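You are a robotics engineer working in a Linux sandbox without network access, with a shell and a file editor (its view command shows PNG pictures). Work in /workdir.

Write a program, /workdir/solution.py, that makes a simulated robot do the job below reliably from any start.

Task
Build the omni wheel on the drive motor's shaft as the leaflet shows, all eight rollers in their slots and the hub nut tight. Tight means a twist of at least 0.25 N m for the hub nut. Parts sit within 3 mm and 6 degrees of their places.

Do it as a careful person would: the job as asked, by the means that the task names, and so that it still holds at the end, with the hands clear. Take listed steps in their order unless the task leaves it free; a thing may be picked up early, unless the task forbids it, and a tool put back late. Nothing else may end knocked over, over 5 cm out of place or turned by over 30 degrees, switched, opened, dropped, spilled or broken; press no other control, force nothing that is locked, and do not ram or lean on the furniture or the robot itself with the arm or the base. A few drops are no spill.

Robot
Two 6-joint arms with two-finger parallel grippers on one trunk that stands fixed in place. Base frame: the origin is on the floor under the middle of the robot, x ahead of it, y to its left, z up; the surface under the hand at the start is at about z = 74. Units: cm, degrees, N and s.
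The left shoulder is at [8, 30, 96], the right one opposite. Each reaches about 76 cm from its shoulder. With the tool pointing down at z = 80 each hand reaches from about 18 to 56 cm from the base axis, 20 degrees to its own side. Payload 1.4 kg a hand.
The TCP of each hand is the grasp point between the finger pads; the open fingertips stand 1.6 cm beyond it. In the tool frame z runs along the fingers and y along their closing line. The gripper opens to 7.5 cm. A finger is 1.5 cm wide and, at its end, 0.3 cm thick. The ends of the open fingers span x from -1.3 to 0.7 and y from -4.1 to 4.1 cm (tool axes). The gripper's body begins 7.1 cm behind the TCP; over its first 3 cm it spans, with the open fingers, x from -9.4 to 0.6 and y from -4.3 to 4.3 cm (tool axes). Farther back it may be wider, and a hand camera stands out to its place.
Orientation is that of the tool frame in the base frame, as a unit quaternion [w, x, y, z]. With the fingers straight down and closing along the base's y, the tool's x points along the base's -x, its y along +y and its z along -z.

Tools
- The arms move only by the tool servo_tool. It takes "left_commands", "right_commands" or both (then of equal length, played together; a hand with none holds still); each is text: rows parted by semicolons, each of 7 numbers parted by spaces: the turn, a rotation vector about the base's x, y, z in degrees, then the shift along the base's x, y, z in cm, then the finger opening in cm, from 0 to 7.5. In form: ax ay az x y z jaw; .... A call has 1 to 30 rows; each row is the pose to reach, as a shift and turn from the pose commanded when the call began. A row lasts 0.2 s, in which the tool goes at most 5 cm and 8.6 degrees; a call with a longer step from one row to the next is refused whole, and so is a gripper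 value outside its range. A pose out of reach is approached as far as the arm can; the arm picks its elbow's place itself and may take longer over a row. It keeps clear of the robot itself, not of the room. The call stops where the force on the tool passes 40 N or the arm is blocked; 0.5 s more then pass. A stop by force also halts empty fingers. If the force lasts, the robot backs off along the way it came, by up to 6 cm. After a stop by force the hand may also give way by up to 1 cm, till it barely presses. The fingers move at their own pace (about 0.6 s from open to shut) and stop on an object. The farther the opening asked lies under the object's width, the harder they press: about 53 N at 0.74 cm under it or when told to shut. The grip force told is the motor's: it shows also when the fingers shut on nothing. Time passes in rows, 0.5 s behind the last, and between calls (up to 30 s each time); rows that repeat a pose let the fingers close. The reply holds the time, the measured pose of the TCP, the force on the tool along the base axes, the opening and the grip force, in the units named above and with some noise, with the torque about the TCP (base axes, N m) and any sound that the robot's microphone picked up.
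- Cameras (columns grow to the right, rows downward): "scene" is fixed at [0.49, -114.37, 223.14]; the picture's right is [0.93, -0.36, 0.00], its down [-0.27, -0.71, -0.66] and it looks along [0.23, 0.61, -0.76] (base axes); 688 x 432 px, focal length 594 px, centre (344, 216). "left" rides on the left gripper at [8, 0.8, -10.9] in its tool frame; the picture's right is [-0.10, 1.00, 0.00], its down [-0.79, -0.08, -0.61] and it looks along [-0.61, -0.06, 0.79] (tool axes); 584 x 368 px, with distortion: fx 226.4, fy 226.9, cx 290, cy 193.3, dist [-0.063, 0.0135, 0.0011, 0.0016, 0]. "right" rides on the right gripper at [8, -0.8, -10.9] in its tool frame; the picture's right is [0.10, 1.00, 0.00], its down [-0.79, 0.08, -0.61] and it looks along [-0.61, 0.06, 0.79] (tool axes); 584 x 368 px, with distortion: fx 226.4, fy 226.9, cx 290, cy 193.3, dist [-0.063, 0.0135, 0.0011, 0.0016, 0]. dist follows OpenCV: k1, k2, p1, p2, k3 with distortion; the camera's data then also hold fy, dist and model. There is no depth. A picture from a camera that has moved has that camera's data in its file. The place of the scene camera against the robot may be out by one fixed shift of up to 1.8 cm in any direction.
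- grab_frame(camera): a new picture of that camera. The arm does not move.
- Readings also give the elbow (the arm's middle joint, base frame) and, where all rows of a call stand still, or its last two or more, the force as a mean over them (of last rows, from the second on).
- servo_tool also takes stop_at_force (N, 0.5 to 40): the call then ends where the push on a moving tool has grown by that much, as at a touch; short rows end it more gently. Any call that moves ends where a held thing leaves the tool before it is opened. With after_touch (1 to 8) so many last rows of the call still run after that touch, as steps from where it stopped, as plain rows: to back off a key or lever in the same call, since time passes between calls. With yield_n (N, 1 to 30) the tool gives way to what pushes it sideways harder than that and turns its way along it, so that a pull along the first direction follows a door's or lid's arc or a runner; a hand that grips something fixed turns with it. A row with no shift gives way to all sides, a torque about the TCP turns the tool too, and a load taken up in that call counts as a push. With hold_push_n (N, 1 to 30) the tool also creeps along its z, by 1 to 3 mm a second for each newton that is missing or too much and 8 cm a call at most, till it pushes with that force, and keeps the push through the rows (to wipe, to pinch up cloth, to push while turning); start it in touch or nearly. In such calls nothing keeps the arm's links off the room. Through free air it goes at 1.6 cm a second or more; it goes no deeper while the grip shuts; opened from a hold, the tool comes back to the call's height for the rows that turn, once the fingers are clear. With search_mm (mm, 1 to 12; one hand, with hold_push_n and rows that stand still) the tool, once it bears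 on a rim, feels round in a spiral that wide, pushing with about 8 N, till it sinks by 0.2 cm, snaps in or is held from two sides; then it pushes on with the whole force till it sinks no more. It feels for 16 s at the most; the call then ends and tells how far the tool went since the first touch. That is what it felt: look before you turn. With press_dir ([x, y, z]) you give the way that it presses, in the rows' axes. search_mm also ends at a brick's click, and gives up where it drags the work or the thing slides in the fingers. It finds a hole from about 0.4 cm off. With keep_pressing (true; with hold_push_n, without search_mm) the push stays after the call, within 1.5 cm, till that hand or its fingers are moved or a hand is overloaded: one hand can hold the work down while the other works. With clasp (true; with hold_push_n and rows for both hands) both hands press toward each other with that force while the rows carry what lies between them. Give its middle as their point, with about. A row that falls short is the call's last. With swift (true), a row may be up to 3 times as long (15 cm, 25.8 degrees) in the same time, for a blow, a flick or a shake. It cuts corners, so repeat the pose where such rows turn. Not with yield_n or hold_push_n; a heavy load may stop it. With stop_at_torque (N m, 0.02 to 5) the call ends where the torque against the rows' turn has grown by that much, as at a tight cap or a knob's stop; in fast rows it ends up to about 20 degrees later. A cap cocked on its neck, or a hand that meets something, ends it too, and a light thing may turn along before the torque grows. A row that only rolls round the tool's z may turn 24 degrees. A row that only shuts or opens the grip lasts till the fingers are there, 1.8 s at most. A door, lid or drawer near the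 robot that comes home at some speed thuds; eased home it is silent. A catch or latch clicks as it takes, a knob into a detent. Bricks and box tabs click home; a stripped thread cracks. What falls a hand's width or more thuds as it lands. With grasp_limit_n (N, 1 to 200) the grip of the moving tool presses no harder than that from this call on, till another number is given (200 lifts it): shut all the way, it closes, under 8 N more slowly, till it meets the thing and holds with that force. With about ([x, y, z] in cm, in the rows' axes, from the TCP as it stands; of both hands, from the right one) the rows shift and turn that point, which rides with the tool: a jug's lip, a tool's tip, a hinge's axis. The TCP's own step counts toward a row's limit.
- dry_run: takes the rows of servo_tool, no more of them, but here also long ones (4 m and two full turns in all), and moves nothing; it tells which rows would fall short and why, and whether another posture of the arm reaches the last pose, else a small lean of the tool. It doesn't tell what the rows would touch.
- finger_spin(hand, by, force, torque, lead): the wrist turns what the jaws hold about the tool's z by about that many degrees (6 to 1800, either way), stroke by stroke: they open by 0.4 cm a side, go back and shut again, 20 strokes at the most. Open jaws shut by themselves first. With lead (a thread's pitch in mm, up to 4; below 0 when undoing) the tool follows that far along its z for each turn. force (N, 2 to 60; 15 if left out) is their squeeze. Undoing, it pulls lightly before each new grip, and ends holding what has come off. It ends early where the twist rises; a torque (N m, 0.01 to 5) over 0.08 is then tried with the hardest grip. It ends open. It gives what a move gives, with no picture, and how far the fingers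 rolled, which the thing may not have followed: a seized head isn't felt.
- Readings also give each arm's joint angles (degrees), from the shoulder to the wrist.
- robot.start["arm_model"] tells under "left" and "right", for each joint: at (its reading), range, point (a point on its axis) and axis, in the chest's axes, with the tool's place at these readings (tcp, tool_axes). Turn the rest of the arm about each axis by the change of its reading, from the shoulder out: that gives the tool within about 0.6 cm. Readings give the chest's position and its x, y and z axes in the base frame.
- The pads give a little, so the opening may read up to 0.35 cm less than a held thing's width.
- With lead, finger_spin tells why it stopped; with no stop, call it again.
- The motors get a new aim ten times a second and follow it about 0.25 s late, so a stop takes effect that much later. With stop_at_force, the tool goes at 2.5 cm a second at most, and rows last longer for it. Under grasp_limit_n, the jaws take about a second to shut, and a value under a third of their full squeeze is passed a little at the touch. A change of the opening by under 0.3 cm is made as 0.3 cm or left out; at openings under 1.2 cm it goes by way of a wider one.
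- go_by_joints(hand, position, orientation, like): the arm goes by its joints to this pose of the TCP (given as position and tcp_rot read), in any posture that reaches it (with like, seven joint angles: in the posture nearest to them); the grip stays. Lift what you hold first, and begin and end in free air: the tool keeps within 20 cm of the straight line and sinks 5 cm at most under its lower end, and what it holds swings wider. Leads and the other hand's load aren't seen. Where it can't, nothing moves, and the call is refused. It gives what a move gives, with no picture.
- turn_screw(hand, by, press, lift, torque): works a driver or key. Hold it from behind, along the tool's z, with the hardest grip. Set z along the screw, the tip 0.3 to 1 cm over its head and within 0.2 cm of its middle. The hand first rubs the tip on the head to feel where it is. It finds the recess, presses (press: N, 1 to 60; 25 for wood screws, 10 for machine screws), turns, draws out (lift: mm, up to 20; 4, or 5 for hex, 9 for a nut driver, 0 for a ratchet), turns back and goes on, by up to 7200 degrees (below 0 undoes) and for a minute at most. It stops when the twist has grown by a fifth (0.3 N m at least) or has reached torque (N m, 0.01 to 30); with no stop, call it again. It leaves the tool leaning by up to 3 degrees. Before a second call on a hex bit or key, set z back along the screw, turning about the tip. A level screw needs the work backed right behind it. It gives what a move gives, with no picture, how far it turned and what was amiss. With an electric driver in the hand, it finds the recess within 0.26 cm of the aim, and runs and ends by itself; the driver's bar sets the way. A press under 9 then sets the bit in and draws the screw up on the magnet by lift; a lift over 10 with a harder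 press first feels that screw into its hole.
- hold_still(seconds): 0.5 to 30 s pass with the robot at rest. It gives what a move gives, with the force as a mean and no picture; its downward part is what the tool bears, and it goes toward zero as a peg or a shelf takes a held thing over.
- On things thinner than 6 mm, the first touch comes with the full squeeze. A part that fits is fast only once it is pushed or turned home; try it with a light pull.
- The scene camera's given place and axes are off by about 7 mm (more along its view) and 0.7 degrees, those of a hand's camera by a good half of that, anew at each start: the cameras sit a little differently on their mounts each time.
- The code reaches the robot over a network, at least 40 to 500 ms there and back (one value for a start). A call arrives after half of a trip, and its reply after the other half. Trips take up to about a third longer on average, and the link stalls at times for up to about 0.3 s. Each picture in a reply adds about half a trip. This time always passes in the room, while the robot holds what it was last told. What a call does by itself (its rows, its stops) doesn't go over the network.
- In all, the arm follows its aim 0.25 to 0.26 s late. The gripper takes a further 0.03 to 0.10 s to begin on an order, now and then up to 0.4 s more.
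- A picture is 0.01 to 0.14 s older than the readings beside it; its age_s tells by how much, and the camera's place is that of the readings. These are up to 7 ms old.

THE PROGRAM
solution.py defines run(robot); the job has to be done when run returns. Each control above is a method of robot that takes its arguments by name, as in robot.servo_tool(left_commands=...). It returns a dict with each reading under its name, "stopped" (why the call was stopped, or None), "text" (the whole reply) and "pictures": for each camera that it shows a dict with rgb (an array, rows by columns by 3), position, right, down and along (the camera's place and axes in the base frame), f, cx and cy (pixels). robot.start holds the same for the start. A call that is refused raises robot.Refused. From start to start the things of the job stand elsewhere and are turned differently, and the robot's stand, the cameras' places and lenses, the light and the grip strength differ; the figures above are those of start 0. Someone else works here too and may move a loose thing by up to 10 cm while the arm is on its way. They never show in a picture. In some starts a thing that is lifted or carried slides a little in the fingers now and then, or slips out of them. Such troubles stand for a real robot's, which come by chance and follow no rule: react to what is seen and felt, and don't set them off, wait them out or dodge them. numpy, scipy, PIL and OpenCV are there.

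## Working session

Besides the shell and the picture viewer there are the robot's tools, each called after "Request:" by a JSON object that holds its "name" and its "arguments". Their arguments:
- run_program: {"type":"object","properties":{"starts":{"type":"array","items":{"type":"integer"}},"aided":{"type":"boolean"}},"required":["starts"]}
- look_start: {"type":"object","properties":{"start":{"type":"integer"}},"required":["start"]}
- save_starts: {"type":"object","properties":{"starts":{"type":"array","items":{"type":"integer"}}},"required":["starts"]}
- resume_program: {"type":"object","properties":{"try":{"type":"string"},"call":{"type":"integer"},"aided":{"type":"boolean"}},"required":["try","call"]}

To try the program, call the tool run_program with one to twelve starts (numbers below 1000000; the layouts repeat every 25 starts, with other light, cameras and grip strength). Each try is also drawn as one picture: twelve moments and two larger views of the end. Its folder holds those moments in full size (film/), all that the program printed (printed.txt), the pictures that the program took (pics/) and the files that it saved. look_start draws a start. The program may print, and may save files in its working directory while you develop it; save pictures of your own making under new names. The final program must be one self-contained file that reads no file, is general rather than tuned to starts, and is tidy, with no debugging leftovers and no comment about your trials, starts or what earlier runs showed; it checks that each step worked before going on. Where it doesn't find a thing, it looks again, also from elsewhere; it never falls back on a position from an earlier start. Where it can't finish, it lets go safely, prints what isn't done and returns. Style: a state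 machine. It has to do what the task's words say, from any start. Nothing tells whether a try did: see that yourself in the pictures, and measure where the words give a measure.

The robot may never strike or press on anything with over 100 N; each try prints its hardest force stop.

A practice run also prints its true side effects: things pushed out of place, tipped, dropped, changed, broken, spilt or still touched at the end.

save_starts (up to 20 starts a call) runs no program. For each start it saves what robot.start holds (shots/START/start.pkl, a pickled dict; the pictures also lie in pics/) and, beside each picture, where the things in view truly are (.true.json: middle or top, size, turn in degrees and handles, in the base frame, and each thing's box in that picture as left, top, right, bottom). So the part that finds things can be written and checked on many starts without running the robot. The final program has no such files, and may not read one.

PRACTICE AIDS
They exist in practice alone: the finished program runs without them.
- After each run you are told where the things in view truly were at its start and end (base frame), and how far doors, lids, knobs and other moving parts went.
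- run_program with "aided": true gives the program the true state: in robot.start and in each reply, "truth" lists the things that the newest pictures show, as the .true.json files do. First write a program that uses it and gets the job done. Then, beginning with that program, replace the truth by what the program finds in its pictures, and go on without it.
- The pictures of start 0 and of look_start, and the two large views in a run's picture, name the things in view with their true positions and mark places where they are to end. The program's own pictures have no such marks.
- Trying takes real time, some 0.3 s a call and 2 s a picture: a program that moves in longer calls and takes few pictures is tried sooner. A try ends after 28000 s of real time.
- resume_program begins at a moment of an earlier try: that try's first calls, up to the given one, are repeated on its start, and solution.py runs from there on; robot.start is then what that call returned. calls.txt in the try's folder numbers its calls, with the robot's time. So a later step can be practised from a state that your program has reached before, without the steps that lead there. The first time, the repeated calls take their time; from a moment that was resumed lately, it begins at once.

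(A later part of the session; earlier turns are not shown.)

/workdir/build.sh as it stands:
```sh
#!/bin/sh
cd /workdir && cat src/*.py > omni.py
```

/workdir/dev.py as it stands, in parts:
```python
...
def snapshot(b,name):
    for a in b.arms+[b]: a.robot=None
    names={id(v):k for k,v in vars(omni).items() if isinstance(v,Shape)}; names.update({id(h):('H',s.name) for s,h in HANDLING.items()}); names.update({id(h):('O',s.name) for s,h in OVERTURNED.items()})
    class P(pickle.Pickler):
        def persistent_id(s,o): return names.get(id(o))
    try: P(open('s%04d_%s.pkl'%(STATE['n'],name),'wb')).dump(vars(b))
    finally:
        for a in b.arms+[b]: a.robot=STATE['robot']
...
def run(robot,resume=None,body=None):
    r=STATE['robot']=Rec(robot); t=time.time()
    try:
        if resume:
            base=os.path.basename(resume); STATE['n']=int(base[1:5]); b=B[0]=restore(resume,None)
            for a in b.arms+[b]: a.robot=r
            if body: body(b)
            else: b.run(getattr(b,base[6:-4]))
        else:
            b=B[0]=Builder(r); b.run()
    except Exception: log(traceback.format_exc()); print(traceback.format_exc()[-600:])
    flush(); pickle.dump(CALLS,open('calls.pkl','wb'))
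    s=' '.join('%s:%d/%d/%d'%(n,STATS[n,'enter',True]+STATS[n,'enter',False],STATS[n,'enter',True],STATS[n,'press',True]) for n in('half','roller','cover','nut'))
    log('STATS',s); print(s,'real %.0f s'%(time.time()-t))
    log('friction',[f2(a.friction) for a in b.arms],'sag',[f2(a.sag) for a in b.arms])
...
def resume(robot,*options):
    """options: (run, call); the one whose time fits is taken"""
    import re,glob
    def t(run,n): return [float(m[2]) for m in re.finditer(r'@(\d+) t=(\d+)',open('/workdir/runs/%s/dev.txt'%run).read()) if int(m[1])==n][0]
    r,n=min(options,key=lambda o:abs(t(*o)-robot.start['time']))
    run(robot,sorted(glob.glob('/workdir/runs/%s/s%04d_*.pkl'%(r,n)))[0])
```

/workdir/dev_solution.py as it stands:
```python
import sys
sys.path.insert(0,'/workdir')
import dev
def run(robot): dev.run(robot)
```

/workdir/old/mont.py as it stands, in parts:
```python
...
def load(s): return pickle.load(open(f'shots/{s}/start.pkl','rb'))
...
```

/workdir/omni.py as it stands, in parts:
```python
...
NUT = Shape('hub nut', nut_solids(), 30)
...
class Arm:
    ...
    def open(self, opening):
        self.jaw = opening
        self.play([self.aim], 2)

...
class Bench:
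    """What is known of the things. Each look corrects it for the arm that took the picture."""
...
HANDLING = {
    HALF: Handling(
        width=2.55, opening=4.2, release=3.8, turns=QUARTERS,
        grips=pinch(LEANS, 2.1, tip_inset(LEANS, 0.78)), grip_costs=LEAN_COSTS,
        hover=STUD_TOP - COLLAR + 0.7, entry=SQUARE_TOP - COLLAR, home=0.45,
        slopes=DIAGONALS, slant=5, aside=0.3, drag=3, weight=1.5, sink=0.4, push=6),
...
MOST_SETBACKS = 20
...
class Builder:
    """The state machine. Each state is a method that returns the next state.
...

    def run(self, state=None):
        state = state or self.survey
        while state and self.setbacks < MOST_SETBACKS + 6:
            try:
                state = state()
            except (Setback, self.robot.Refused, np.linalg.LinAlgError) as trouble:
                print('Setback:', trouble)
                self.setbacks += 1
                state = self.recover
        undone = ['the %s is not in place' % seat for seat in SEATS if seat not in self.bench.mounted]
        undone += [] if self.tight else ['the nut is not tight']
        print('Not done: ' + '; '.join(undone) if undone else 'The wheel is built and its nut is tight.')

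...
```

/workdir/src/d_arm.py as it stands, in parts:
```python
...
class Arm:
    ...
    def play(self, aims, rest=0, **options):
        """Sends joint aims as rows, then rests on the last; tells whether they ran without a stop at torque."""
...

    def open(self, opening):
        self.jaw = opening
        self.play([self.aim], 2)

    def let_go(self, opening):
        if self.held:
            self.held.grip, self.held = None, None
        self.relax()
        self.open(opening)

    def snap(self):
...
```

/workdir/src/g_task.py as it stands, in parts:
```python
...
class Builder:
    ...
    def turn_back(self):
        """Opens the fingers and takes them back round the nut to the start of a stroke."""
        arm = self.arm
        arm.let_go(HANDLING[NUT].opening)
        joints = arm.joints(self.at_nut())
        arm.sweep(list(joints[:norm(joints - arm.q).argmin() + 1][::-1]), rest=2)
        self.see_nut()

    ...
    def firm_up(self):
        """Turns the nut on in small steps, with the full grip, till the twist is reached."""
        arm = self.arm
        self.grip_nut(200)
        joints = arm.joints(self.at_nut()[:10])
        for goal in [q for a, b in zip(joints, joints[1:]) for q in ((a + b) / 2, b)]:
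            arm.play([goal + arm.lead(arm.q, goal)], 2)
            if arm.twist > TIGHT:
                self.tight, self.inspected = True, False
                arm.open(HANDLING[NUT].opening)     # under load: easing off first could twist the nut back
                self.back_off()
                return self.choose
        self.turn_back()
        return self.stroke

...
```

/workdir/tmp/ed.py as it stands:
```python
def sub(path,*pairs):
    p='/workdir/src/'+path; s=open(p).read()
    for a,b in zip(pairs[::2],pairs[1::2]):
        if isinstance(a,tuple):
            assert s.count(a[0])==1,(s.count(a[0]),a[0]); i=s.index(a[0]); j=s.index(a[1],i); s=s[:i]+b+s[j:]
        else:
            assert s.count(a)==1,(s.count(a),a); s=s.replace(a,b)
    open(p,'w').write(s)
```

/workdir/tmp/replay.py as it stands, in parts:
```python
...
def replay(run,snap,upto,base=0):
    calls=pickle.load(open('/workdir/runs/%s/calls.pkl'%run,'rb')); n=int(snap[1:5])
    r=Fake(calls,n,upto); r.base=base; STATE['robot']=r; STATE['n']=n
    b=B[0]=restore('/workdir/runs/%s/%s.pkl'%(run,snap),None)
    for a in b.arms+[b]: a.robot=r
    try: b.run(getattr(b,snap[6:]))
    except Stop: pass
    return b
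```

```bash
cd /workdir && head -30 runs/060_start143/dev.txt | cut -c1-150; python - <<'EOF'
import pickle,glob,re,numpy as np
from scipy.spatial.transform import Rotation as R
np.set_printoptions(precision=2,suppress=True,linewidth=200)
for d in ['runs/060_start143']:
    C=pickle.load(open(d+'/calls.pkl','rb')); R0=None
    for nm,kw,out in C[1:12]:
        s='left'
        if nm=='grab_frame': continue
        w,x,y,z=out[s+'_tcp_rot']; r=R.from_quat([x,y,z,w]); R0=R0 or r
        print(nm,'turn',(r*R0.inv()).as_rotvec(degrees=True),'p',np.array(out[s+'_position']),'F',out[s+'_wrist_force'],'T',out[s+'_torque'],out[s+'_width'],out[s+'_joint angles'])
        if 'reach' in out['text']: print(kw, out['text'][:400])
EOF
```

```text
FIRM_UP @544 t=0
   trim 544 fNone w6.44 tw-0.01
   shut 545 f[-3.9, 3.4, 0.0] w4.59 tw-0.07
** SETBACK 550 the left arm fell short of its aim
RECOVER @550 t=1314
   relax 551 f[-2.0, -0.3, -1.0] w6.36 tw0.02
   glide 552 f[-0.2, 0.9, -0.7] w6.36 tw0.01
CHOOSE @554 t=1320
INSPECT @554 t=1320
   sweep 555 f[-1.4, 0.9, -0.1] w6.36 tw0.02
   fit 556 slotted half q0.61 n39 e18 b-0.32 [0.21 -0.34 0.14 0.05 0.02 0.62] x2
   seated half False [0.04 0.02 0.62]
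   fit 556 roller q0.90 n14 e7 b0.25 [1.99 0.00 0.40 -0.00 -0.08 0.32] 
   seated roller 1 True [-0.08 0.01 0.32]
   fit 556 roller q0.62 n19 e5 b-0.39 [2.04 2.01 1.39 0.09 0.01 0.29] x2
   seated roller 2 True [-0.06 -0.07 0.29]
   fit 556 roller q0.94 n13 e7 b0.32 [-0.72 0.71 -0.56 -0.02 0.16 0.38] 
   seated roller 8 True [0.09 0.13 0.38]
   fit 556 roller q0.77 n20 e9 b-0.34 [-0.01 1.02 -1.28 0.09 0.20 0.50] x2
   seated roller 7 True [0.09 0.20 0.50]
   fit 556 roller q0.76 n26 e11 b-0.47 [-0.81 -0.82 1.30 0.22 0.14 0.69] x2
   seated roller 6 False [0.05 0.25 0.69]
   fit 556 roller q0.75 n27 e13 b-0.16 [1.64 0.01 1.21 0.29 -0.13 0.26] x2
   seated roller 5 True [0.14 0.29 0.26]
   fit 556 roller q0.84 n22 e10 b0.03 [-0.01 1.36 -1.15 0.06 -0.17 0.48] 
   seated roller 3 True [-0.06 0.17 0.48]
   fit 556 roller q0.86 n26 e13 b-0.17 [-0.15 0.15 0.15 0.27 -0.06 0.39] 
   seated roller 4 True [-0.14 0.23 0.39]
   fit 556 cover q0.87 n206 e125 b0.35 [0.22 0.52 0.14 0.36 -0.09 0.04] 
   seated cover True [0.36 -0.09 0.04]
servo_tool turn [0. 0. 0.] p [49.52  4.99 86.73] F [-3.9, 3.4, 0.0] T [-0.24, -0.24, -0.07] 4.59 [35.1, 56.5, 0.0, 47.0, 72.6, 119.8, 78.1]
servo_tool turn [-0.57  0.06 -2.32] p [49.56  5.29 86.74] F [2.9, -4.6, 0.9] T [0.45, 0.34, 0.45] 4.59 [34.6, 54.3, 0.0, 51.1, 68.9, 119.2, 75.0]
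servo_tool turn [-0.75 -0.1  -4.78] p [49.53  5.3  86.72] F [2.4, -4.4, 1.0] T [0.32, 0.27, 0.48] 4.59 [34.5, 52.6, 0.0, 54.3, 65.8, 118.8, 72.2]
servo_tool turn [-1.09  0.07 -7.59] p [49.51  5.29 86.68] F [2.1, -4.4, 0.5] T [0.39, 0.27, 0.7] 4.59 [34.4, 51.0, 0.0, 57.2, 62.8, 118.0, 68.9]
servo_tool turn [ -1.32   0.12 -10.14] p [49.48  5.31 86.66] F [3.0, -4.4, 0.8] T [0.4, 0.49, 0.77] 4.59 [34.2, 49.7, 0.0, 59.6, 60.2, 117.4, 66.1]
servo_tool turn [ -1.32   0.12 -10.14] p [49.44  5.25 86.63] F [-0.2, 0.3, 0.0] T [0.0, 0.03, 0.01] 6.36 [34.4, 49.8, 0.0, 59.6, 60.2, 117.4, 66.0]
{'left_commands': '0.000 0.000 0.000 0.000 0.000 0.000 6.400;0.000 0.000 0.000 0.000 0.000 0.000 6.400;0.000 0.000 0.000 0.000 0.000 0.000 6.400'} time: 1314.3
left_position: [49.44, 5.25, 86.63]
left_tcp_rot: [0.237, -0.285, 0.925, 0.083]
left_wrist_force: [-0.2, 0.3, 0.0]
left_mean force: [0.2, -0.47, 0.26]
left_torque: [0.0, 0.03, 0.01]
left_width: 6.36
left_gripper_force: 0.1
left_joint angles: [34.4, 49.8, 0.0, 59.6, 60.2, 117.4, 66.0]
left_elbow: [24.3, 17.51, 113.08]
left hand out of reach, approached as far as the arm can: row 1 (row
servo_tool turn [ -1.71  -0.55 -10.08] p [49.9   5.03 87.86] F [-2.0, -0.3, -1.0] T [0.01, -0.07, 0.02] 6.36 [34.3, 50.0, 0.0, 56.4, 62.3, 117.4, 66.0]
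servo_tool turn [ -2.16  -1.37 -10.05] p [50.29  4.86 92.25] F [-0.2, 0.9, -0.7] T [0.0, -0.03, 0.01] 6.36 [34.2, 50.9, 0.0, 45.0, 72.0, 117.4, 66.0]
go_by_joints turn [ -2.16  -1.37 -10.05] p [50.25  4.81 92.26] F [0.5, 0.1, -0.1] T [-0.01, 0.0, 0.01] 6.36 [34.2, 50.8, 0.0, 45.1, 72.0, 117.3, 66.0]
go_by_joints turn [ -2.16  -1.37 -10.05] p [50.25  4.81 92.26] F [-0.2, 0.2, -0.1] T [0.02, 0.0, -0.01] 6.36 [34.2, 50.8, 0.0, 45.1, 72.0, 117.3, 66.0]
servo_tool turn [-18.07  15.63 -44.43] p [49.8  6.5 92.8] F [-1.4, 0.9, -0.1] T [-0.01, -0.03, 0.02] 6.36 [24.7, 57.4, 0.0, 30.9, 79.9, 86.4, 26.6]
```

```bash
cd /workdir && python - <<'EOF'
import pickle,glob,re,numpy as np
C=pickle.load(open('runs/060_start143/calls.pkl','rb'))
t=C[6][2]['text']; print(t[t.index('out of reach')-30:][:900])
C=pickle.load(open('runs/055_start143/calls.pkl','rb'))
print(C[550][2]['text'][-900:]); print(C[550][1])
EOF
```

```text
4.3, 17.51, 113.08]
left hand out of reach, approached as far as the arm can: row 1 (row 1: the arm can't take that pose from this posture; short by 0.0 cm and 3.0 degrees)
right_position: [24.26, -43.0, 99.53]
right_tcp_rot: [-0.014, 0.308, 0.951, -0.009]
right_wrist_force: [-0.3, 0.6, 0.3]
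right_mean force: [-0.13, 0.02, -0.12]
right_torque: [0.0, 0.0, -0.04]
right_width: 6.18
right_gripper_force: 0.0
right_joint angles: [-34.6, 0.3, 0.0, 101.0, 79.9, 91.5, 1.3]
right_elbow: [7.79, -31.2, 122.42]
left joints allow a turn about the tool's z of: [190.0, -50.0]
chest position: [0.0, -0.01, 96.0]
chest axes: [[1.0, 0.0, 0.0], [0.0, 1.0, 0.0], [0.0, 0.0, 1.0]]
time: 1315.0
left_position: [49.46, 5.17, 86.64]
left_tcp_rot: [0.237, -0.285, 0.925, 0.084]
left_wrist_force: [-3.8, 4.4, -5.0]
left_torque: [-0.45, -0.61, -0.68]
left_width: 4.59
left_gripper_force: 60.2
left_joint angles: [34.4, 50.0, 0.0, 59.1, 60.6, 117.4, 66.1]
left_elbow: [24.31, 17.38, 112.98]
right_position: [24.26, -43.0, 99.54]
right_tcp_rot: [-0.014, 0.308, 0.951, -0.009]
right_wrist_force: [-0.1, 0.8, -0.6]
right_torque: [-0.04, -0.01, 0.0]
right_width: 6.18
right_gripper_force: 0.0
right_joint angles: [-34.6, 0.3, 0.0, 101.0, 79.9, 91.5, 1.3]
right_elbow: [7.8, -31.2, 122.41]
left joints allow a turn about the tool's z of: [190.0, -40.0]
chest position: [0.0, 0.0, 96.0]
chest axes: [[1.0, 0.0, 0.0], [0.0, 1.0, -0.0001], [0.0, 0.0001, 1.0]]
{'left_commands': '0.217 0.108 1.393 -0.073 -0.019 -0.202 0.000;0.449 0.190 2.778 -0.145 -0.035 -0.402 0.000;0.695 0.246 4.154 -0.216 -0.047 -0.599 0.000;0.955 0.274 5.521 -0.287 -0.056 -0.794 0.000;0.955 0.274 5.521 -0.287 -0.056 -0.794 0.000'}
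```

```bash
cd /workdir/tmp && cat > e1.py <<'EOF'
from ed import sub
sub('d_arm.py',  '''    def open(self, opening):
        self.jaw = opening
        self.play([self.aim], 2)

''','', '''        self.open(opening)
''','''        self.jaw = opening
        self.play([self.aim], 2)
''')
sub('g_task.py','''                arm.open(HANDLING[NUT].opening)     # under load: easing off first could twist the nut back
''', '''                arm.let_go(HANDLING[NUT].opening)
''')
EOF
python e1.py; cd ..; ./build.sh; diff old/src_055/d_arm.py src/d_arm.py; diff old/src_055/g_task.py src/g_task.py
grep -n "^STROKE" runs/055_start143/dev.txt | tail -2; grep -n "^CHOOSE\|^REACH" runs/055_start143/dev.txt | tail -5
```

```text
30c30
<         self.searched = self.inspected = self.tight = False
---
>         self.wheel_lost = self.searched = self.inspected = self.tight = False
124a125,135
>     def find_wheel(self):
>         """Looks for the wheel from other sides."""
>         views = self.views_of(self.bench.seat_pose('cover')[:3, 3], WHEEL_VIEWS + NEAR_VIEWS)
>         self.need_wheel(any(self.bench.see_wheel(view) for view in views))
>         return self.choose
> 
>     def need_wheel(self, seen):
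>         self.wheel_lost = not seen
>         if not seen:
>             raise Setback('the wheel is not to be seen')
> 
137c148
<         for seat, fits in doubtful.items():
---
>         for seat, fits in reversed(doubtful.items()):
145c156,161
<         home = offset[2] < 0.3 if seat == 'nut' and self.tight else HANDLING[fit.shape].is_home(offset)
---
>         if seat == 'nut' and self.tight:
>             home = offset[2] < 0.3
>         elif fit.shape is ROLLER and 'cover' in self.bench.mounted:     # the cover hides much of it
>             home = norm(offset) < 0.7
>         else:
>             home = HANDLING[fit.shape].is_home(offset)
169a186,187
>         if self.wheel_lost:
>             return self.find_wheel
173c191
<         if not self.inspected and (seats == ['cover'] or self.tight):
---
>         if not self.inspected and seats in (['cover'], []):
218c236
<             if fit.seen > 12 and (fit.quality < GOOD_FIT or norm(fit.pose[:3, 3] - part.place) > 0.3):
---
>             if fit.seen > 12 and (not is_real(fit, expected=True) or norm(fit.pose[:3, 3] - part.place) > 0.3):
257,258c275
<         if not bench.see_wheel(self.look()):
<             raise Setback('the wheel is not to be seen')
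---
>         self.need_wheel(bench.see_wheel(self.look()))
290c307
<         """Tries to put the part into its seat; later attempts scatter round the first."""
---
>         """Tries to put the part into its seat; later attempts scatter along the line of sight, which is least sure."""
293,294c310,311
<         for attempt in range(6):
<             scatter = shift(*rot(2, 137.0 * attempt)[:3, 0] * 0.15 * (attempt > 1))
---
>         for attempt, nearer in enumerate((0, 0, 0.15, -0.15, 0.3, -0.3)):
>             scatter = shift(*unit(arm.pose[:3, 0] * [1, 1, 0]) * (way.seems_nearer + nearer))
367,368c384
<         if not self.bench.see_wheel(view):
<             raise Setback('the wheel is not to be seen')
---
>         self.need_wheel(self.bench.see_wheel(view))
723:STROKE @530 t=1260
731:STROKE @537 t=1285
556:CHOOSE @390 t=825
605:CHOOSE @426 t=900
606:REACH_NUT @426 t=900
746:CHOOSE @552 t=1319
784:CHOOSE @558 t=1333
```

```bash
cd /workdir/tmp && cat > e1.py <<'EOF'
from ed import sub
sub('g_task.py', '''    def run(self, state=None):
        state = state or self.survey
        while state and self.setbacks < MOST_SETBACKS + 6:
''', '''    def run(self):
        state = self.survey
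        while state and self.setbacks < MOST_SETBACKS + 6:      # the last few are for letting go and leaving
''', "np.linalg.LinAlgError", "ValueError")
EOF
python e1.py; cd ..; ./build.sh; awk 'length>120' omni.py
sed -i 's/else: b.run(getattr(b,base\[6:-4\]))/else: b.survey=getattr(b,base[6:-4]); b.run()/' dev.py
sed -i 's/try: b.run(getattr(b,snap\[6:\]))/try: b.survey=getattr(b,snap[6:]); b.run()/' tmp/replay.py
python - <<'EOF'
s=open('/workdir/dev.py').read()
s=s.replace("wb')).dump(vars(b))","wb')).dump({k:v for k,v in vars(b).items() if k!='survey'})")
open('/workdir/dev.py','w').write(s)
EOF
grep -n "b.survey\|k!='survey'" dev.py | cut -c1-120; python -m pyflakes omni.py 2>&1 | head
cat > solution.py <<'EOF'
import sys
sys.path.insert(0,'/workdir')
import dev, omni
from dev import *
def run(robot):
    orig=Bench.see_wheel; n=[0]
    def once(b,view):
        n[0]+=1
        return orig(b,view) if n[0]>1 else False
    Bench.see_wheel=once
    Builder.stroke=lambda b: None
    dev.resume(robot,('055_start143',426))
EOF
```

```text
88:    try: P(open('s%04d_%s.pkl'%(STATE['n'],name),'wb')).dump({k:v for k,v in vars(b).items() if k!='survey'})
115:            else: b.survey=getattr(b,base[6:-4]); b.run()
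python3.13: No module named pyflakes
```

Request:
{"name": "resume_program", "arguments": {"try": "055_start143", "call": 426}}

```text
start 143: the program ran to its end; ended at 918 s after 10 calls; force stops 0; side effects: none; picture: runs/061_start143/film.png
truly, at the start (base frame, cm): slotted wheel half middle [62.1, 23.4, 75.4], turned -82.0 degrees; wheel cover middle [56.9, -13.0, 74.9], turned 174.0 degrees; roller middle [47.2, 39.6, 76.1], turned -99.0 degrees; roller middle [51.7, 39.0, 76.1], turned -99.0 degrees; roller middle [56.3, 38.3, 76.1], turned -99.0 degrees; roller middle [60.8, 37.6, 76.1], turned -99.0 degrees; roller middle [49.1, -28.8, 76.1], turned -125.0 degrees; roller middle [52.9, -31.4, 76.1], turned -125.0 degrees; roller middle [56.7, -34.1, 76.1], turned -125.0 degrees; roller middle [60.4, -36.7, 76.1], turned -125.0 degrees; hub nut middle [38.2, -13.5, 74.9], turned 74.0 degrees; roller cradle middle [54.8, -32.8, 75.1], turned -125.0 degrees; roller cradle middle [54.0, 38.6, 75.1], turned -99.0 degrees
truly, at the end (base frame, cm): slotted wheel half middle [49.5, 5.0, 83.2], turned -90.0 degrees; wheel cover middle [49.5, 5.0, 83.9], turned -179.0 degrees; roller middle [55.6, 5.0, 82.6], turned 90.0 degrees; roller middle [45.3, 9.2, 82.6], turned -134.0 degrees; roller middle [49.5, 11.0, 82.6], turned -180.0 degrees; roller middle [53.7, 9.3, 82.6], turned 136.0 degrees; roller middle [49.6, -1.0, 82.6], turned -180.0 degrees; roller middle [45.3, 0.8, 82.6], turned 135.0 degrees; roller middle [43.5, 4.9, 82.6], turned -90.0 degrees; roller middle [53.8, 0.7, 82.6], turned -135.0 degrees; hub nut middle [49.5, 5.0, 86.4], turned 165.0 degrees; wheel leaflet middle [83.6, 7.4, 87.3], turned -92.0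 degrees; roller cradle middle [53.7, 38.7, 75.1], turned -99.0 degrees; roller cradle middle [54.6, -32.6, 75.1], turned -125.0 degrees
@428 Setback: the wheel is not to be seen
Not done: the nut is not tight
half:0/0/0 roller:0/0/0 cover:0/0/0 nut:0/0/0 real 5 s
```

```bash
cd /workdir && cut -c1-120 runs/061_start143/dev.txt | head -30; cp dev_solution.py solution.py; df -h /workdir | tail -1; du -sh runs
```

```text
CHOOSE @426 t=0
REACH_NUT @426 t=0
   sweep 427 f[-2.4, 1.5, -0.2] w6.36 tw0.00
** SETBACK 428 the wheel is not to be seen
RECOVER @428 t=904
   relax 429 f[-2.3, 1.0, -0.9] w6.36 tw-0.01
   glide 430 f[2.1, -1.6, 0.4] w6.36 tw0.01
CHOOSE @432 t=911
FIND_WHEEL @432 t=911
   sweep 433 f[-3.2, 2.2, -0.4] w6.36 tw0.02
   fit 434 slotted half q0.79 n448 e206 b0.08 [0.05 0.37 0.14 -0.05 0.07 -0.14] 
CHOOSE @434 t=913
REACH_NUT @434 t=913
   sweep 435 f[-1.8, 2.6, -0.4] w6.36 tw-0.02
   fit 436 slotted half q0.80 n463 e217 b0.17 [-0.03 -0.22 -0.18 -0.03 -0.04 0.05] 
   fit 436 hub nut q0.87 n47 e26 b-0.09 [-0.58 0.09 -2.56 -0.03 -0.01 -0.04] 
STATS half:0/0/0 roller:0/0/0 cover:0/0/0 nut:0/0/0
friction ['[0.54 1.52 0.71 0.82 0.83 0.77]', '[0.55 1.63 0.83 0.95 0.78 0.71]'] sag ['[0.01 -0.28 -0.19 -0.11 0.06 0.03]
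/dev/vda        252G   16G   66G  20% /
14G	runs
```

Request:
{"name": "run_program", "arguments": {"starts": [154,155,156,157,158,159,160,161,162,163,164,171], "aided": false}}

```text
start 154: the program ran to its end; ended at 1083 s after 497 calls; force stops 0; side effects: none; picture: runs/062_start154/film.png
truly, at the start (base frame, cm): slotted wheel half middle [53.6, 33.1, 75.4], turned -145.0 degrees; wheel cover middle [50.2, -5.8, 74.9], turned 146.0 degrees; roller middle [34.7, 54.6, 76.1], turned -118.0 degrees; roller middle [38.8, 52.5, 76.1], turned -118.0 degrees; roller middle [42.9, 50.3, 76.1], turned -118.0 degrees; roller middle [46.9, 48.1, 76.1], turned -118.0 degrees; roller middle [48.4, -25.0, 76.1], turned -95.0 degrees; roller middle [53.0, -25.5, 76.1], turned -95.0 degrees; roller middle [57.6, -25.9, 76.1], turned -95.0 degrees; roller middle [62.1, -26.4, 76.1], turned -95.0 degrees; hub nut middle [34.0, 15.2, 74.9], turned 19.0 degrees; roller cradle middle [55.3, -25.7, 75.1], turned -95.0 degrees; roller cradle middle [40.9, 51.4, 75.1], turned -118.0 degrees; parts board middle [44.7, -71.0, 74.8], turned -90.0 degrees
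truly, at the end (base frame, cm): slotted wheel half middle [49.5, 15.0, 83.2], turned -180.0 degrees; wheel cover middle [49.5, 15.0, 83.9], turned -180.0 degrees; roller middle [55.5, 15.0, 82.6], turned 90.0 degrees; roller middle [45.2, 19.1, 82.6], turned -135.0 degrees; roller middle [49.5, 21.0, 82.6], turned -180.0 degrees; roller middle [53.8, 19.2, 82.6], turned 135.0 degrees; roller middle [43.5, 14.9, 82.6], turned -90.0 degrees; roller middle [49.5, 9.0, 82.6], turned -180.0 degrees; roller middle [53.8, 10.7, 82.6], turned -135.0 degrees; roller middle [45.2, 10.8, 82.6], turned 135.0 degrees; hub nut middle [49.5, 15.0, 85.7], turned -11.0 degrees; roller cradle middle [40.8, 51.4, 75.1], turned -118.0 degrees; roller cradle middle [54.8, -25.6, 75.1], turned -95.0 degrees
The wheel is built and its nut is tight.
half:1/1/1 roller:10/8/8 cover:1/1/1 nut:1/1/1 real 780 s

start 155: the program ran to its end; ended at 1115 s after 525 calls; force stops 0; side effects: none; picture: runs/062_start155/film.png
truly, at the start (base frame, cm): slotted wheel half middle [52.2, 32.2, 75.4], turned 62.0 degrees; wheel cover middle [47.7, -2.1, 74.9], turned 111.0 degrees; roller middle [43.4, 47.1, 76.1], turned -67.0 degrees; roller middle [47.7, 48.9, 76.1], turned -67.0 degrees; roller middle [51.9, 50.7, 76.1], turned -67.0 degrees; roller middle [56.1, 52.5, 76.1], turned -67.0 degrees; roller middle [32.6, -24.8, 76.1], turned -89.0 degrees; roller middle [37.2, -24.7, 76.1], turned -89.0 degrees; roller middle [41.8, -24.6, 76.1], turned -89.0 degrees; roller middle [46.4, -24.5, 76.1], turned -89.0 degrees; hub nut middle [61.7, 4.7, 74.9], turned -139.0 degrees; roller cradle middle [39.6, -24.6, 75.1], turned -89.0 degrees; roller cradle middle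 [49.8, 49.8, 75.1], turned -67.0 degrees; parts board middle [44.7, -71.0, 74.8], turned -90.0 degrees
truly, at the end (base frame, cm): slotted wheel half middle [49.5, 15.0, 83.2], turned -1.0 degrees; wheel cover middle [49.5, 15.0, 83.9], turned 89.0 degrees; roller middle [55.5, 14.9, 82.6], turned 89.0 degrees; roller middle [45.4, 19.3, 82.6], turned -136.0 degrees; roller middle [49.7, 21.0, 82.6], turned 179.0 degrees; roller middle [53.8, 19.2, 82.6], turned 134.0 degrees; roller middle [53.7, 10.7, 82.6], turned 44.0 degrees; roller middle [45.2, 10.8, 82.6], turned 134.0 degrees; roller middle [43.5, 15.1, 82.6], turned -91.0 degrees; roller middle [49.4, 9.0, 82.6], turned 180.0 degrees; hub nut middle [49.5, 15.0, 85.7], turned -162.0 degrees; roller cradle middle [39.4, -24.6, 75.1], turned -89.0 degrees; roller cradle middle [49.8, 49.8, 75.1], turned -67.0 degrees
The wheel is built and its nut is tight.
half:1/1/1 roller:10/8/8 cover:1/1/1 nut:1/1/1 real 845 s

start 156: the program ran to its end; ended at 1204 s after 471 calls; force stops 0; side effects: none; picture: runs/062_start156/film.png
truly, at the start (base frame, cm): slotted wheel half middle [30.8, 22.7, 75.4], turned -97.0 degrees; wheel cover middle [34.2, 4.1, 74.9], turned -54.0 degrees; roller middle [34.2, 48.7, 76.1], turned -103.0 degrees; roller middle [38.7, 47.7, 76.1], turned -103.0 degrees; roller middle [43.2, 46.7, 76.1], turned -103.0 degrees; roller middle [47.6, 45.7, 76.1], turned -103.0 degrees; roller middle [42.9, -27.2, 76.1], turned -77.0 degrees; roller middle [47.4, -26.2, 76.1], turned -77.0 degrees; roller middle [51.9, -25.2, 76.1], turned -77.0 degrees; roller middle [56.4, -24.2, 76.1], turned -77.0 degrees; hub nut middle [49.6, -7.4, 74.9], turned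 -131.0 degrees; roller cradle middle [49.7, -25.7, 75.1], turned -77.0 degrees; roller cradle middle [41.0, 47.2, 75.1], turned -103.0 degrees; link middle [34.0, -71.0, 75.9], turned -90.0 degrees; parts board middle [39.7, -71.0, 74.8], turned -90.0 degrees; tape measure middle [83.0, -32.0, 77.3], turned -65.0 degrees
truly, at the end (base frame, cm): slotted wheel half middle [44.5, 15.0, 83.2], turned -1.0 degrees; wheel cover middle [44.5, 15.0, 83.9], turned 179.0 degrees; roller middle [40.4, 19.3, 82.6], turned -136.0 degrees; roller middle [44.6, 21.0, 82.6], turned 180.0 degrees; roller middle [48.8, 19.1, 82.6], turned 134.0 degrees; roller middle [50.5, 14.9, 82.6], turned 89.0 degrees; roller middle [48.7, 10.7, 82.6], turned 44.0 degrees; roller middle [44.5, 9.0, 82.6], turned 179.0 degrees; roller middle [38.5, 15.1, 82.6], turned -90.0 degrees; roller middle [40.2, 10.8, 82.6], turned 135.0 degrees; hub nut middle [44.5, 15.0, 85.7], turned -99.0 degrees; roller cradle middle [49.7, -25.7, 75.1], turned -77.0 degrees; roller cradle middle [40.9, 47.2, 75.1], turned -103.0 degrees
The wheel is built and its nut is tight.
half:1/1/1 roller:8/8/8 cover:1/1/1 nut:1/1/1 real 880 s

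start 157: the program ran to its end; ended at 1229 s after 493 calls; force stops 0; side effects: none; picture: runs/062_start157/film.png
truly, at the start (base frame, cm): slotted wheel half middle [58.6, 21.2, 75.4], turned -46.0 degrees; wheel cover middle [34.1, -1.3, 74.9], turned -96.0 degrees; roller middle [49.3, 37.7, 76.1], turned -60.0 degrees; roller middle [53.3, 40.0, 76.1], turned -60.0 degrees; roller middle [57.3, 42.2, 76.1], turned -60.0 degrees; roller middle [61.3, 44.5, 76.1], turned -60.0 degrees; roller middle [44.6, -26.3, 76.1], turned -109.0 degrees; roller middle [49.0, -27.8, 76.1], turned -109.0 degrees; roller middle [53.3, -29.3, 76.1], turned -109.0 degrees; roller middle [57.6, -30.8, 76.1], turned -109.0 degrees; hub nut middle [47.2, -40.1, 74.9], turned -85.0 degrees; roller cradle middle [51.2, -28.6, 75.1], turned -109.0 degrees; roller cradle middle [55.3, 41.1, 75.1], turned -60.0 degrees
truly, at the end (base frame, cm): slotted wheel half middle [49.5, 5.0, 83.2], turned -88.0 degrees; wheel cover middle [49.5, 5.0, 83.9], turned 2.0 degrees; roller middle [55.5, 5.3, 82.6], turned -88.0 degrees; roller middle [45.1, 9.1, 82.6], turned 47.0 degrees; roller middle [49.3, 11.0, 82.6], turned 2.0 degrees; roller middle [53.5, 9.4, 82.6], turned -43.0 degrees; roller middle [53.9, 1.0, 82.6], turned -133.0 degrees; roller middle [49.8, -1.0, 82.6], turned -178.0 degrees; roller middle [45.4, 0.6, 82.6], turned -43.0 degrees; roller middle [43.5, 4.7, 82.6], turned -88.0 degrees; hub nut middle [49.5, 5.0, 85.7], turned -100.0 degrees; roller cradle middle [51.1, -28.5, 75.1], turned -109.0 degrees; roller cradle middle [55.3, 41.1, 75.1], turned -60.0 degrees
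The wheel is built and its nut is tight.
half:3/1/1 roller:9/8/8 cover:1/1/1 nut:1/1/1 real 866 s

start 158: the program ran to its end; ended at 1560 s after 650 calls; force stops 0; side effects: none; picture: runs/062_start158/film.png
truly, at the start (base frame, cm): slotted wheel half middle [35.8, 14.0, 75.4], turned 80.0 degrees; wheel cover middle [47.5, -10.3, 74.9], turned 18.0 degrees; roller middle [43.4, 38.2, 76.1], turned -54.0 degrees; roller middle [47.1, 40.9, 76.1], turned -54.0 degrees; roller middle [50.9, 43.5, 76.1], turned -54.0 degrees; roller middle [54.6, 46.2, 76.1], turned -54.0 degrees; roller middle [41.0, -31.8, 76.1], turned -75.0 degrees; roller middle [45.5, -30.6, 76.1], turned -75.0 degrees; roller middle [49.9, -29.4, 76.1], turned -75.0 degrees; roller middle [54.3, -28.2, 76.1], turned -75.0 degrees; hub nut middle [62.9, -13.8, 74.9], turned -148.0 degrees; roller cradle middle [47.7, -30.0, 75.1], turned -75.0 degrees; roller cradle middle [49.0, 42.2, 75.1], turned -54.0 degrees; link middle [39.0, -76.0, 75.9], turned -90.0 degrees
truly, at the end (base frame, cm): slotted wheel half middle [49.5, 10.0, 83.2], turned -179.0 degrees; wheel cover middle [49.5, 10.0, 83.9], turned 1.0 degrees; roller middle [55.5, 10.0, 82.6], turned -89.0 degrees; roller middle [45.2, 14.1, 82.6], turned 46.0 degrees; roller middle [49.5, 15.9, 82.6], turned 1.0 degrees; roller middle [53.7, 14.2, 82.6], turned -44.0 degrees; roller middle [53.8, 5.8, 82.6], turned 46.0 degrees; roller middle [45.3, 5.6, 82.6], turned -44.0 degrees; roller middle [49.6, 4.0, 82.6], turned 1.0 degrees; roller middle [43.5, 9.8, 82.6], turned 91.0 degrees; hub nut middle [49.5, 10.0, 85.7], turned -128.0 degrees; roller cradle middle [47.6, -30.0, 75.1],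 turned -75.0 degrees; roller cradle middle [49.0, 42.2, 75.1], turned -54.0 degrees
@141 Setback: the slotted half does not go into its seat
The wheel is built and its nut is tight.
half:9/6/1 roller:8/8/8 cover:1/1/1 nut:1/1/1 real 935 s

start 159: the program ran to its end; ended at 1128 s after 513 calls; force stops 0; side effects: none; picture: runs/062_start159/film.png
truly, at the start (base frame, cm): slotted wheel half middle [51.5, 13.4, 75.4], turned -30.0 degrees; wheel cover middle [41.7, -20.0, 74.9], turned -149.0 degrees; roller middle [35.0, 28.6, 76.1], turned -84.0 degrees; roller middle [39.6, 29.0, 76.1], turned -84.0 degrees; roller middle [44.2, 29.5, 76.1], turned -84.0 degrees; roller middle [48.8, 29.9, 76.1], turned -84.0 degrees; roller middle [47.3, -42.8, 76.1], turned -94.0 degrees; roller middle [51.9, -43.0, 76.1], turned -94.0 degrees; roller middle [56.5, -43.3, 76.1], turned -94.0 degrees; roller middle [61.1, -43.6, 76.1], turned -94.0 degrees; hub nut middle [64.8, -33.9, 74.9], turned -20.0 degrees; roller cradle middle [42.0, 29.3, 75.1], turned -84.0 degrees; roller cradle middle [54.3, -43.2, 75.1], turned -94.0 degrees
truly, at the end (base frame, cm): slotted wheel half middle [49.5, -5.0, 83.2], turned -90.0 degrees; wheel cover middle [49.5, -5.0, 83.9], turned -90.0 degrees; roller middle [53.7, -0.8, 82.6], turned -45.0 degrees; roller middle [43.5, -5.0, 82.6], turned 91.0 degrees; roller middle [45.3, -0.7, 82.6], turned -135.0 degrees; roller middle [49.5, 1.0, 82.6], turned 180.0 degrees; roller middle [55.5, -5.0, 82.6], turned 90.0 degrees; roller middle [53.8, -9.3, 82.6], turned 45.0 degrees; roller middle [49.6, -11.0, 82.6], turned 0.0 degrees; roller middle [45.3, -9.3, 82.6], turned -45.0 degrees; hub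 nut middle [49.5, -5.0, 85.7], turned -38.0 degrees; roller cradle middle [41.9, 29.3, 75.1], turned -84.0 degrees; roller cradle middle [54.6, -43.2, 75.1], turned -94.0 degrees
@318 Setback: the cover is not where it was
The wheel is built and its nut is tight.
half:1/1/1 roller:9/8/8 cover:1/1/1 nut:1/1/1 real 856 s

start 160: the program ran to its end; ended at 1143 s after 502 calls; force stops 0; side effects: none; picture: runs/062_start160/film.png
truly, at the start (base frame, cm): slotted wheel half middle [56.3, 30.0, 75.4], turned 54.0 degrees; wheel cover middle [32.1, 2.5, 74.9], turned -69.0 degrees; roller middle [42.3, 48.0, 76.1], turned -99.0 degrees; roller middle [46.8, 47.3, 76.1], turned -99.0 degrees; roller middle [51.3, 46.6, 76.1], turned -99.0 degrees; roller middle [55.9, 45.9, 76.1], turned -99.0 degrees; roller middle [34.9, -28.8, 76.1], turned -60.0 degrees; roller middle [38.9, -26.5, 76.1], turned -60.0 degrees; roller middle [42.9, -24.2, 76.1], turned -60.0 degrees; roller middle [46.9, -22.0, 76.1], turned -60.0 degrees; hub nut middle [63.7, -9.7, 74.9], turned -166.0 degrees; roller cradle middle [41.0, -25.3, 75.1], turned -60.0 degrees; roller cradle middle [49.1, 46.9, 75.1], turned -99.0 degrees
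truly, at the end (base frame, cm): slotted wheel half middle [49.5, 10.0, 83.2], turned 0.0 degrees; wheel cover middle [49.5, 10.0, 83.9], turned -90.0 degrees; roller middle [55.5, 9.9, 82.6], turned 90.0 degrees; roller middle [45.3, 14.3, 82.6], turned -135.0 degrees; roller middle [49.5, 15.9, 82.6], turned 180.0 degrees; roller middle [53.8, 14.2, 82.6], turned 134.0 degrees; roller middle [53.8, 5.7, 82.6], turned 45.0 degrees; roller middle [49.5, 4.0, 82.6], turned 0.0 degrees; roller middle [43.5, 9.9, 82.6], turned 90.0 degrees; roller middle [45.3, 5.8, 82.6], turned -46.0 degrees; hub nut middle [49.5, 10.0, 85.7], turned -159.0 degrees; roller cradle middle [40.9, -25.4, 75.1], turned -61.0 degrees; roller cradle middle [49.1, 46.9, 75.1], turned -99.0 degrees
The wheel is built and its nut is tight.
half:1/1/1 roller:10/8/8 cover:1/1/1 nut:1/1/1 real 867 s

start 161: the program ran to its end; ended at 1425 s after 581 calls; force stops 0; side effects: none; picture: runs/062_start161/film.png
truly, at the start (base frame, cm): slotted wheel half middle [34.9, 17.9, 75.4], turned 31.0 degrees; wheel cover middle [60.8, -8.0, 74.9], turned -19.0 degrees; roller middle [42.9, 37.7, 76.1], turned -85.0 degrees; roller middle [47.4, 38.1, 76.1], turned -85.0 degrees; roller middle [52.0, 38.5, 76.1], turned -85.0 degrees; roller middle [56.6, 38.9, 76.1], turned -85.0 degrees; roller middle [34.5, -18.7, 76.1], turned -93.0 degrees; roller middle [39.1, -18.9, 76.1], turned -93.0 degrees; roller middle [43.7, -19.1, 76.1], turned -93.0 degrees; roller middle [48.3, -19.4, 76.1], turned -93.0 degrees; hub nut middle [44.7, -31.4, 74.9], turned 84.0 degrees; roller cradle middle [49.8, 38.3, 75.1], turned -85.0 degrees; roller cradle middle [41.5, -19.0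, 75.1], turned -93.0 degrees
truly, at the end (base frame, cm): slotted wheel half middle [49.5, 5.0, 83.2], turned 0.0 degrees; wheel cover middle [49.5, 5.0, 83.9], turned 0.0 degrees; roller middle [53.8, 9.2, 82.6], turned 135.0 degrees; roller middle [55.5, 5.0, 82.6], turned 89.0 degrees; roller middle [43.6, 5.0, 82.6], turned 90.0 degrees; roller middle [45.4, 9.3, 82.6], turned -135.0 degrees; roller middle [53.7, 0.7, 82.6], turned -135.0 degrees; roller middle [49.5, -1.0, 82.6], turned 180.0 degrees; roller middle [45.3, 0.8, 82.6], turned 135.0 degrees; roller middle [49.6, 11.0, 82.6], turned 179.0 degrees; hub nut middle [49.5, 5.0, 85.7], turned 24.0 degrees; roller cradle middle [41.0, -19.0, 75.1], turned -92.0 degrees; roller cradle middle [49.9, 38.3, 75.1], turned -85.0 degrees
@230 Setback: the right arm cannot reach there
@382 Setback: the right arm cannot reach there
The wheel is built and its nut is tight.
half:4/4/1 roller:8/8/8 cover:1/1/1 nut:1/1/1 real 968 s

start 162: the program ran to its end; ended at 1145 s after 510 calls; force stops 0; side effects: none; picture: runs/062_start162/film.png
truly, at the start (base frame, cm): slotted wheel half middle [55.3, 28.1, 75.4], turned 105.0 degrees; wheel cover middle [40.7, -8.8, 74.9], turned 53.0 degrees; roller middle [37.9, 43.3, 76.1], turned -72.0 degrees; roller middle [42.3, 44.7, 76.1], turned -72.0 degrees; roller middle [46.6, 46.1, 76.1], turned -72.0 degrees; roller middle [51.0, 47.6, 76.1], turned -72.0 degrees; roller middle [44.7, -33.6, 76.1], turned -64.0 degrees; roller middle [48.8, -31.6, 76.1], turned -64.0 degrees; roller middle [53.0, -29.6, 76.1], turned -64.0 degrees; roller middle [57.1, -27.6, 76.1], turned -64.0 degrees; hub nut middle [62.0, -4.8, 74.9],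 turned -95.0 degrees; roller cradle middle [51.0, -30.6, 75.1], turned -64.0 degrees; roller cradle middle [44.5, 45.4, 75.1], turned -72.0 degrees; link middle [39.0, -76.0, 75.9], turned -90.0 degrees
truly, at the end (base frame, cm): slotted wheel half middle [49.5, 10.0, 83.2], turned 91.0 degrees; wheel cover middle [49.5, 10.0, 83.9], turned 91.0 degrees; roller middle [55.5, 10.1, 82.6], turned 91.0 degrees; roller middle [45.2, 14.1, 82.6], turned -134.0 degrees; roller middle [49.4, 15.9, 82.6], turned -179.0 degrees; roller middle [53.7, 14.3, 82.6], turned 135.0 degrees; roller middle [53.8, 5.8, 82.6], turned 46.0 degrees; roller middle [49.6, 4.0, 82.6], turned 1.0 degrees; roller middle [43.5, 9.8, 82.6], turned 90.0 degrees; roller middle [45.4, 5.6, 82.6], turned -45.0 degrees; hub nut middle [49.5, 10.0, 85.7], turned -99.0 degrees; roller cradle middle [51.1, -30.5, 75.1], turned -64.0 degrees; roller cradle middle [44.4, 45.5, 75.1], turned -72.0 degrees
@341 Setback: the hub nut is not where it was
The wheel is built and its nut is tight.
half:1/1/1 roller:9/8/8 cover:1/1/1 nut:1/1/1 real 852 s

start 163: the program ran to its end; ended at 1100 s after 494 calls; force stops 0; side effects: none; picture: runs/062_start163/film.png
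truly, at the start (base frame, cm): slotted wheel half middle [49.3, 16.7, 75.4], turned 83.0 degrees; wheel cover middle [33.5, -4.8, 74.9], turned -32.0 degrees; roller middle [50.2, 33.3, 76.1], turned -105.0 degrees; roller middle [54.7, 32.1, 76.1], turned -105.0 degrees; roller middle [59.1, 30.9, 76.1], turned -105.0 degrees; roller middle [63.5, 29.7, 76.1], turned -105.0 degrees; roller middle [37.1, -37.5, 76.1], turned -114.0 degrees; roller middle [41.3, -39.4, 76.1], turned -114.0 degrees; roller middle [45.5, -41.2, 76.1], turned -114.0 degrees; roller middle [49.8, -43.1, 76.1], turned -114.0 degrees; hub nut middle [47.3, -16.5, 74.9], turned -170.0 degrees; roller cradle middle [43.5, -40.3, 75.1], turned -114.0 degrees; roller cradle middle [56.9, 31.5, 75.1], turned -105.0 degrees
truly, at the end (base frame, cm): slotted wheel half middle [49.5, 0.0, 83.2], turned -179.0 degrees; wheel cover middle [49.5, 0.0, 83.9], turned -89.0 degrees; roller middle [45.3, 4.2, 82.6], turned -134.0 degrees; roller middle [49.4, 6.0, 82.6], turned -180.0 degrees; roller middle [53.7, 4.3, 82.6], turned 136.0 degrees; roller middle [55.5, 0.1, 82.6], turned 91.0 degrees; roller middle [53.8, -4.2, 82.6], turned -134.0 degrees; roller middle [49.6, -6.0, 82.6], turned -179.0 degrees; roller middle [45.4, -4.3, 82.6], turned -45.0 degrees; roller middle [43.5, 0.0, 82.6], turned -89.0 degrees; hub nut middle [49.5, 0.0, 85.7], turned 169.0 degrees; roller cradle middle [43.5, -40.3, 75.1], turned -114.0 degrees; roller cradle middle [57.1, 31.4, 75.1], turned -105.0 degrees
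The wheel is built and its nut is tight.
half:1/1/1 roller:8/8/8 cover:1/1/1 nut:1/1/1 real 846 s

start 164: the program ran to its end; ended at 1202 s after 503 calls; force stops 0; side effects: none; picture: runs/062_start164/film.png
truly, at the start (base frame, cm): slotted wheel half middle [47.9, 21.8, 75.4], turned -135.0 degrees; wheel cover middle [59.1, -14.3, 74.9], turned -94.0 degrees; roller middle [49.3, 37.8, 76.1], turned -96.0 degrees; roller middle [53.9, 37.3, 76.1], turned -96.0 degrees; roller middle [58.5, 36.8, 76.1], turned -96.0 degrees; roller middle [63.0, 36.4, 76.1], turned -96.0 degrees; roller middle [44.2, -40.0, 76.1], turned -100.0 degrees; roller middle [48.8, -40.8, 76.1], turned -100.0 degrees; roller middle [53.3, -41.6, 76.1], turned -100.0 degrees; roller middle [57.8, -42.4, 76.1], turned -100.0 degrees; hub nut middle [44.0, -17.7, 74.9], turned 77.0 degrees; roller cradle middle [56.2, 37.1, 75.1], turned -96.0 degrees; roller cradle middle [51.1, -41.2, 75.1], turned -100.0 degrees
truly, at the end (base frame, cm): slotted wheel half middle [49.5, 0.0, 83.2], turned 180.0 degrees; wheel cover middle [49.5, 0.0, 83.9], turned -91.0 degrees; roller middle [45.4, 4.3, 82.6], turned -135.0 degrees; roller middle [49.6, 6.0, 82.6], turned 179.0 degrees; roller middle [53.8, 4.2, 82.6], turned 135.0 degrees; roller middle [55.5, -0.1, 82.6], turned 89.0 degrees; roller middle [53.7, -4.3, 82.6], turned -135.0 degrees; roller middle [49.5, -6.0, 82.6], turned 179.0 degrees; roller middle [45.3, -4.2, 82.6], turned 134.0 degrees; roller middle [43.5, 0.1, 82.6], turned 90.0 degrees; hub nut middle [49.5, 0.0, 85.7], turned 63.0 degrees; roller cradle middle [51.0, -41.2, 75.1], turned -100.0 degrees; roller cradle middle [56.3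, 37.1, 75.1], turned -96.0 degrees
The wheel is built and its nut is tight.
half:1/1/1 roller:8/8/8 cover:1/1/1 nut:1/1/1 real 888 s

start 171: the program ran to its end; ended at 1108 s after 490 calls; force stops 0; side effects: none; picture: runs/062_start171/film.png
truly, at the start (base frame, cm): slotted wheel half middle [34.7, 9.1, 75.4], turned -23.0 degrees; wheel cover middle [53.5, -12.8, 74.9], turned -47.0 degrees; roller middle [44.1, 39.0, 76.1], turned -128.0 degrees; roller middle [47.7, 36.2, 76.1], turned -128.0 degrees; roller middle [51.4, 33.3, 76.1], turned -128.0 degrees; roller middle [55.0, 30.5, 76.1], turned -128.0 degrees; roller middle [46.4, -35.7, 76.1], turned -111.0 degrees; roller middle [50.7, -37.4, 76.1], turned -111.0 degrees; roller middle [55.0, -39.0, 76.1], turned -111.0 degrees; roller middle [59.3, -40.7, 76.1], turned -111.0 degrees; hub nut middle [30.2, -30.2, 74.9], turned -25.0 degrees; roller cradle middle [49.6, 34.7, 75.1], turned -128.0 degrees; roller cradle middle [52.9, -38.2, 75.1], turned -111.0 degrees
truly, at the end (base frame, cm): slotted wheel half middle [49.5, 0.0, 83.2], turned 89.0 degrees; wheel cover middle [49.5, 0.0, 83.9], turned -1.0 degrees; roller middle [53.8, 4.2, 82.6], turned 133.0 degrees; roller middle [55.5, -0.1, 82.6], turned 89.0 degrees; roller middle [45.3, 4.4, 82.6], turned 44.0 degrees; roller middle [49.6, 6.0, 82.6], turned 179.0 degrees; roller middle [49.3, -6.0, 82.6], turned 180.0 degrees; roller middle [53.7, -4.3, 82.6], turned -136.0 degrees; roller middle [45.2, -4.2, 82.6], turned 134.0 degrees; roller middle [43.5, 0.1, 82.6], turned -91.0 degrees; hub nut middle [49.5, 0.0, 85.7], turned -117.0 degrees; roller cradle middle [49.4, 34.8, 75.1], turned -128.0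 degrees; roller cradle middle [52.5, -38.1, 75.1], turned -111.0 degrees
@284 Setback: the cover is not where it was
The wheel is built and its nut is tight.
half:1/1/1 roller:8/8/8 cover:1/1/1 nut:1/1/1 real 826 s
```

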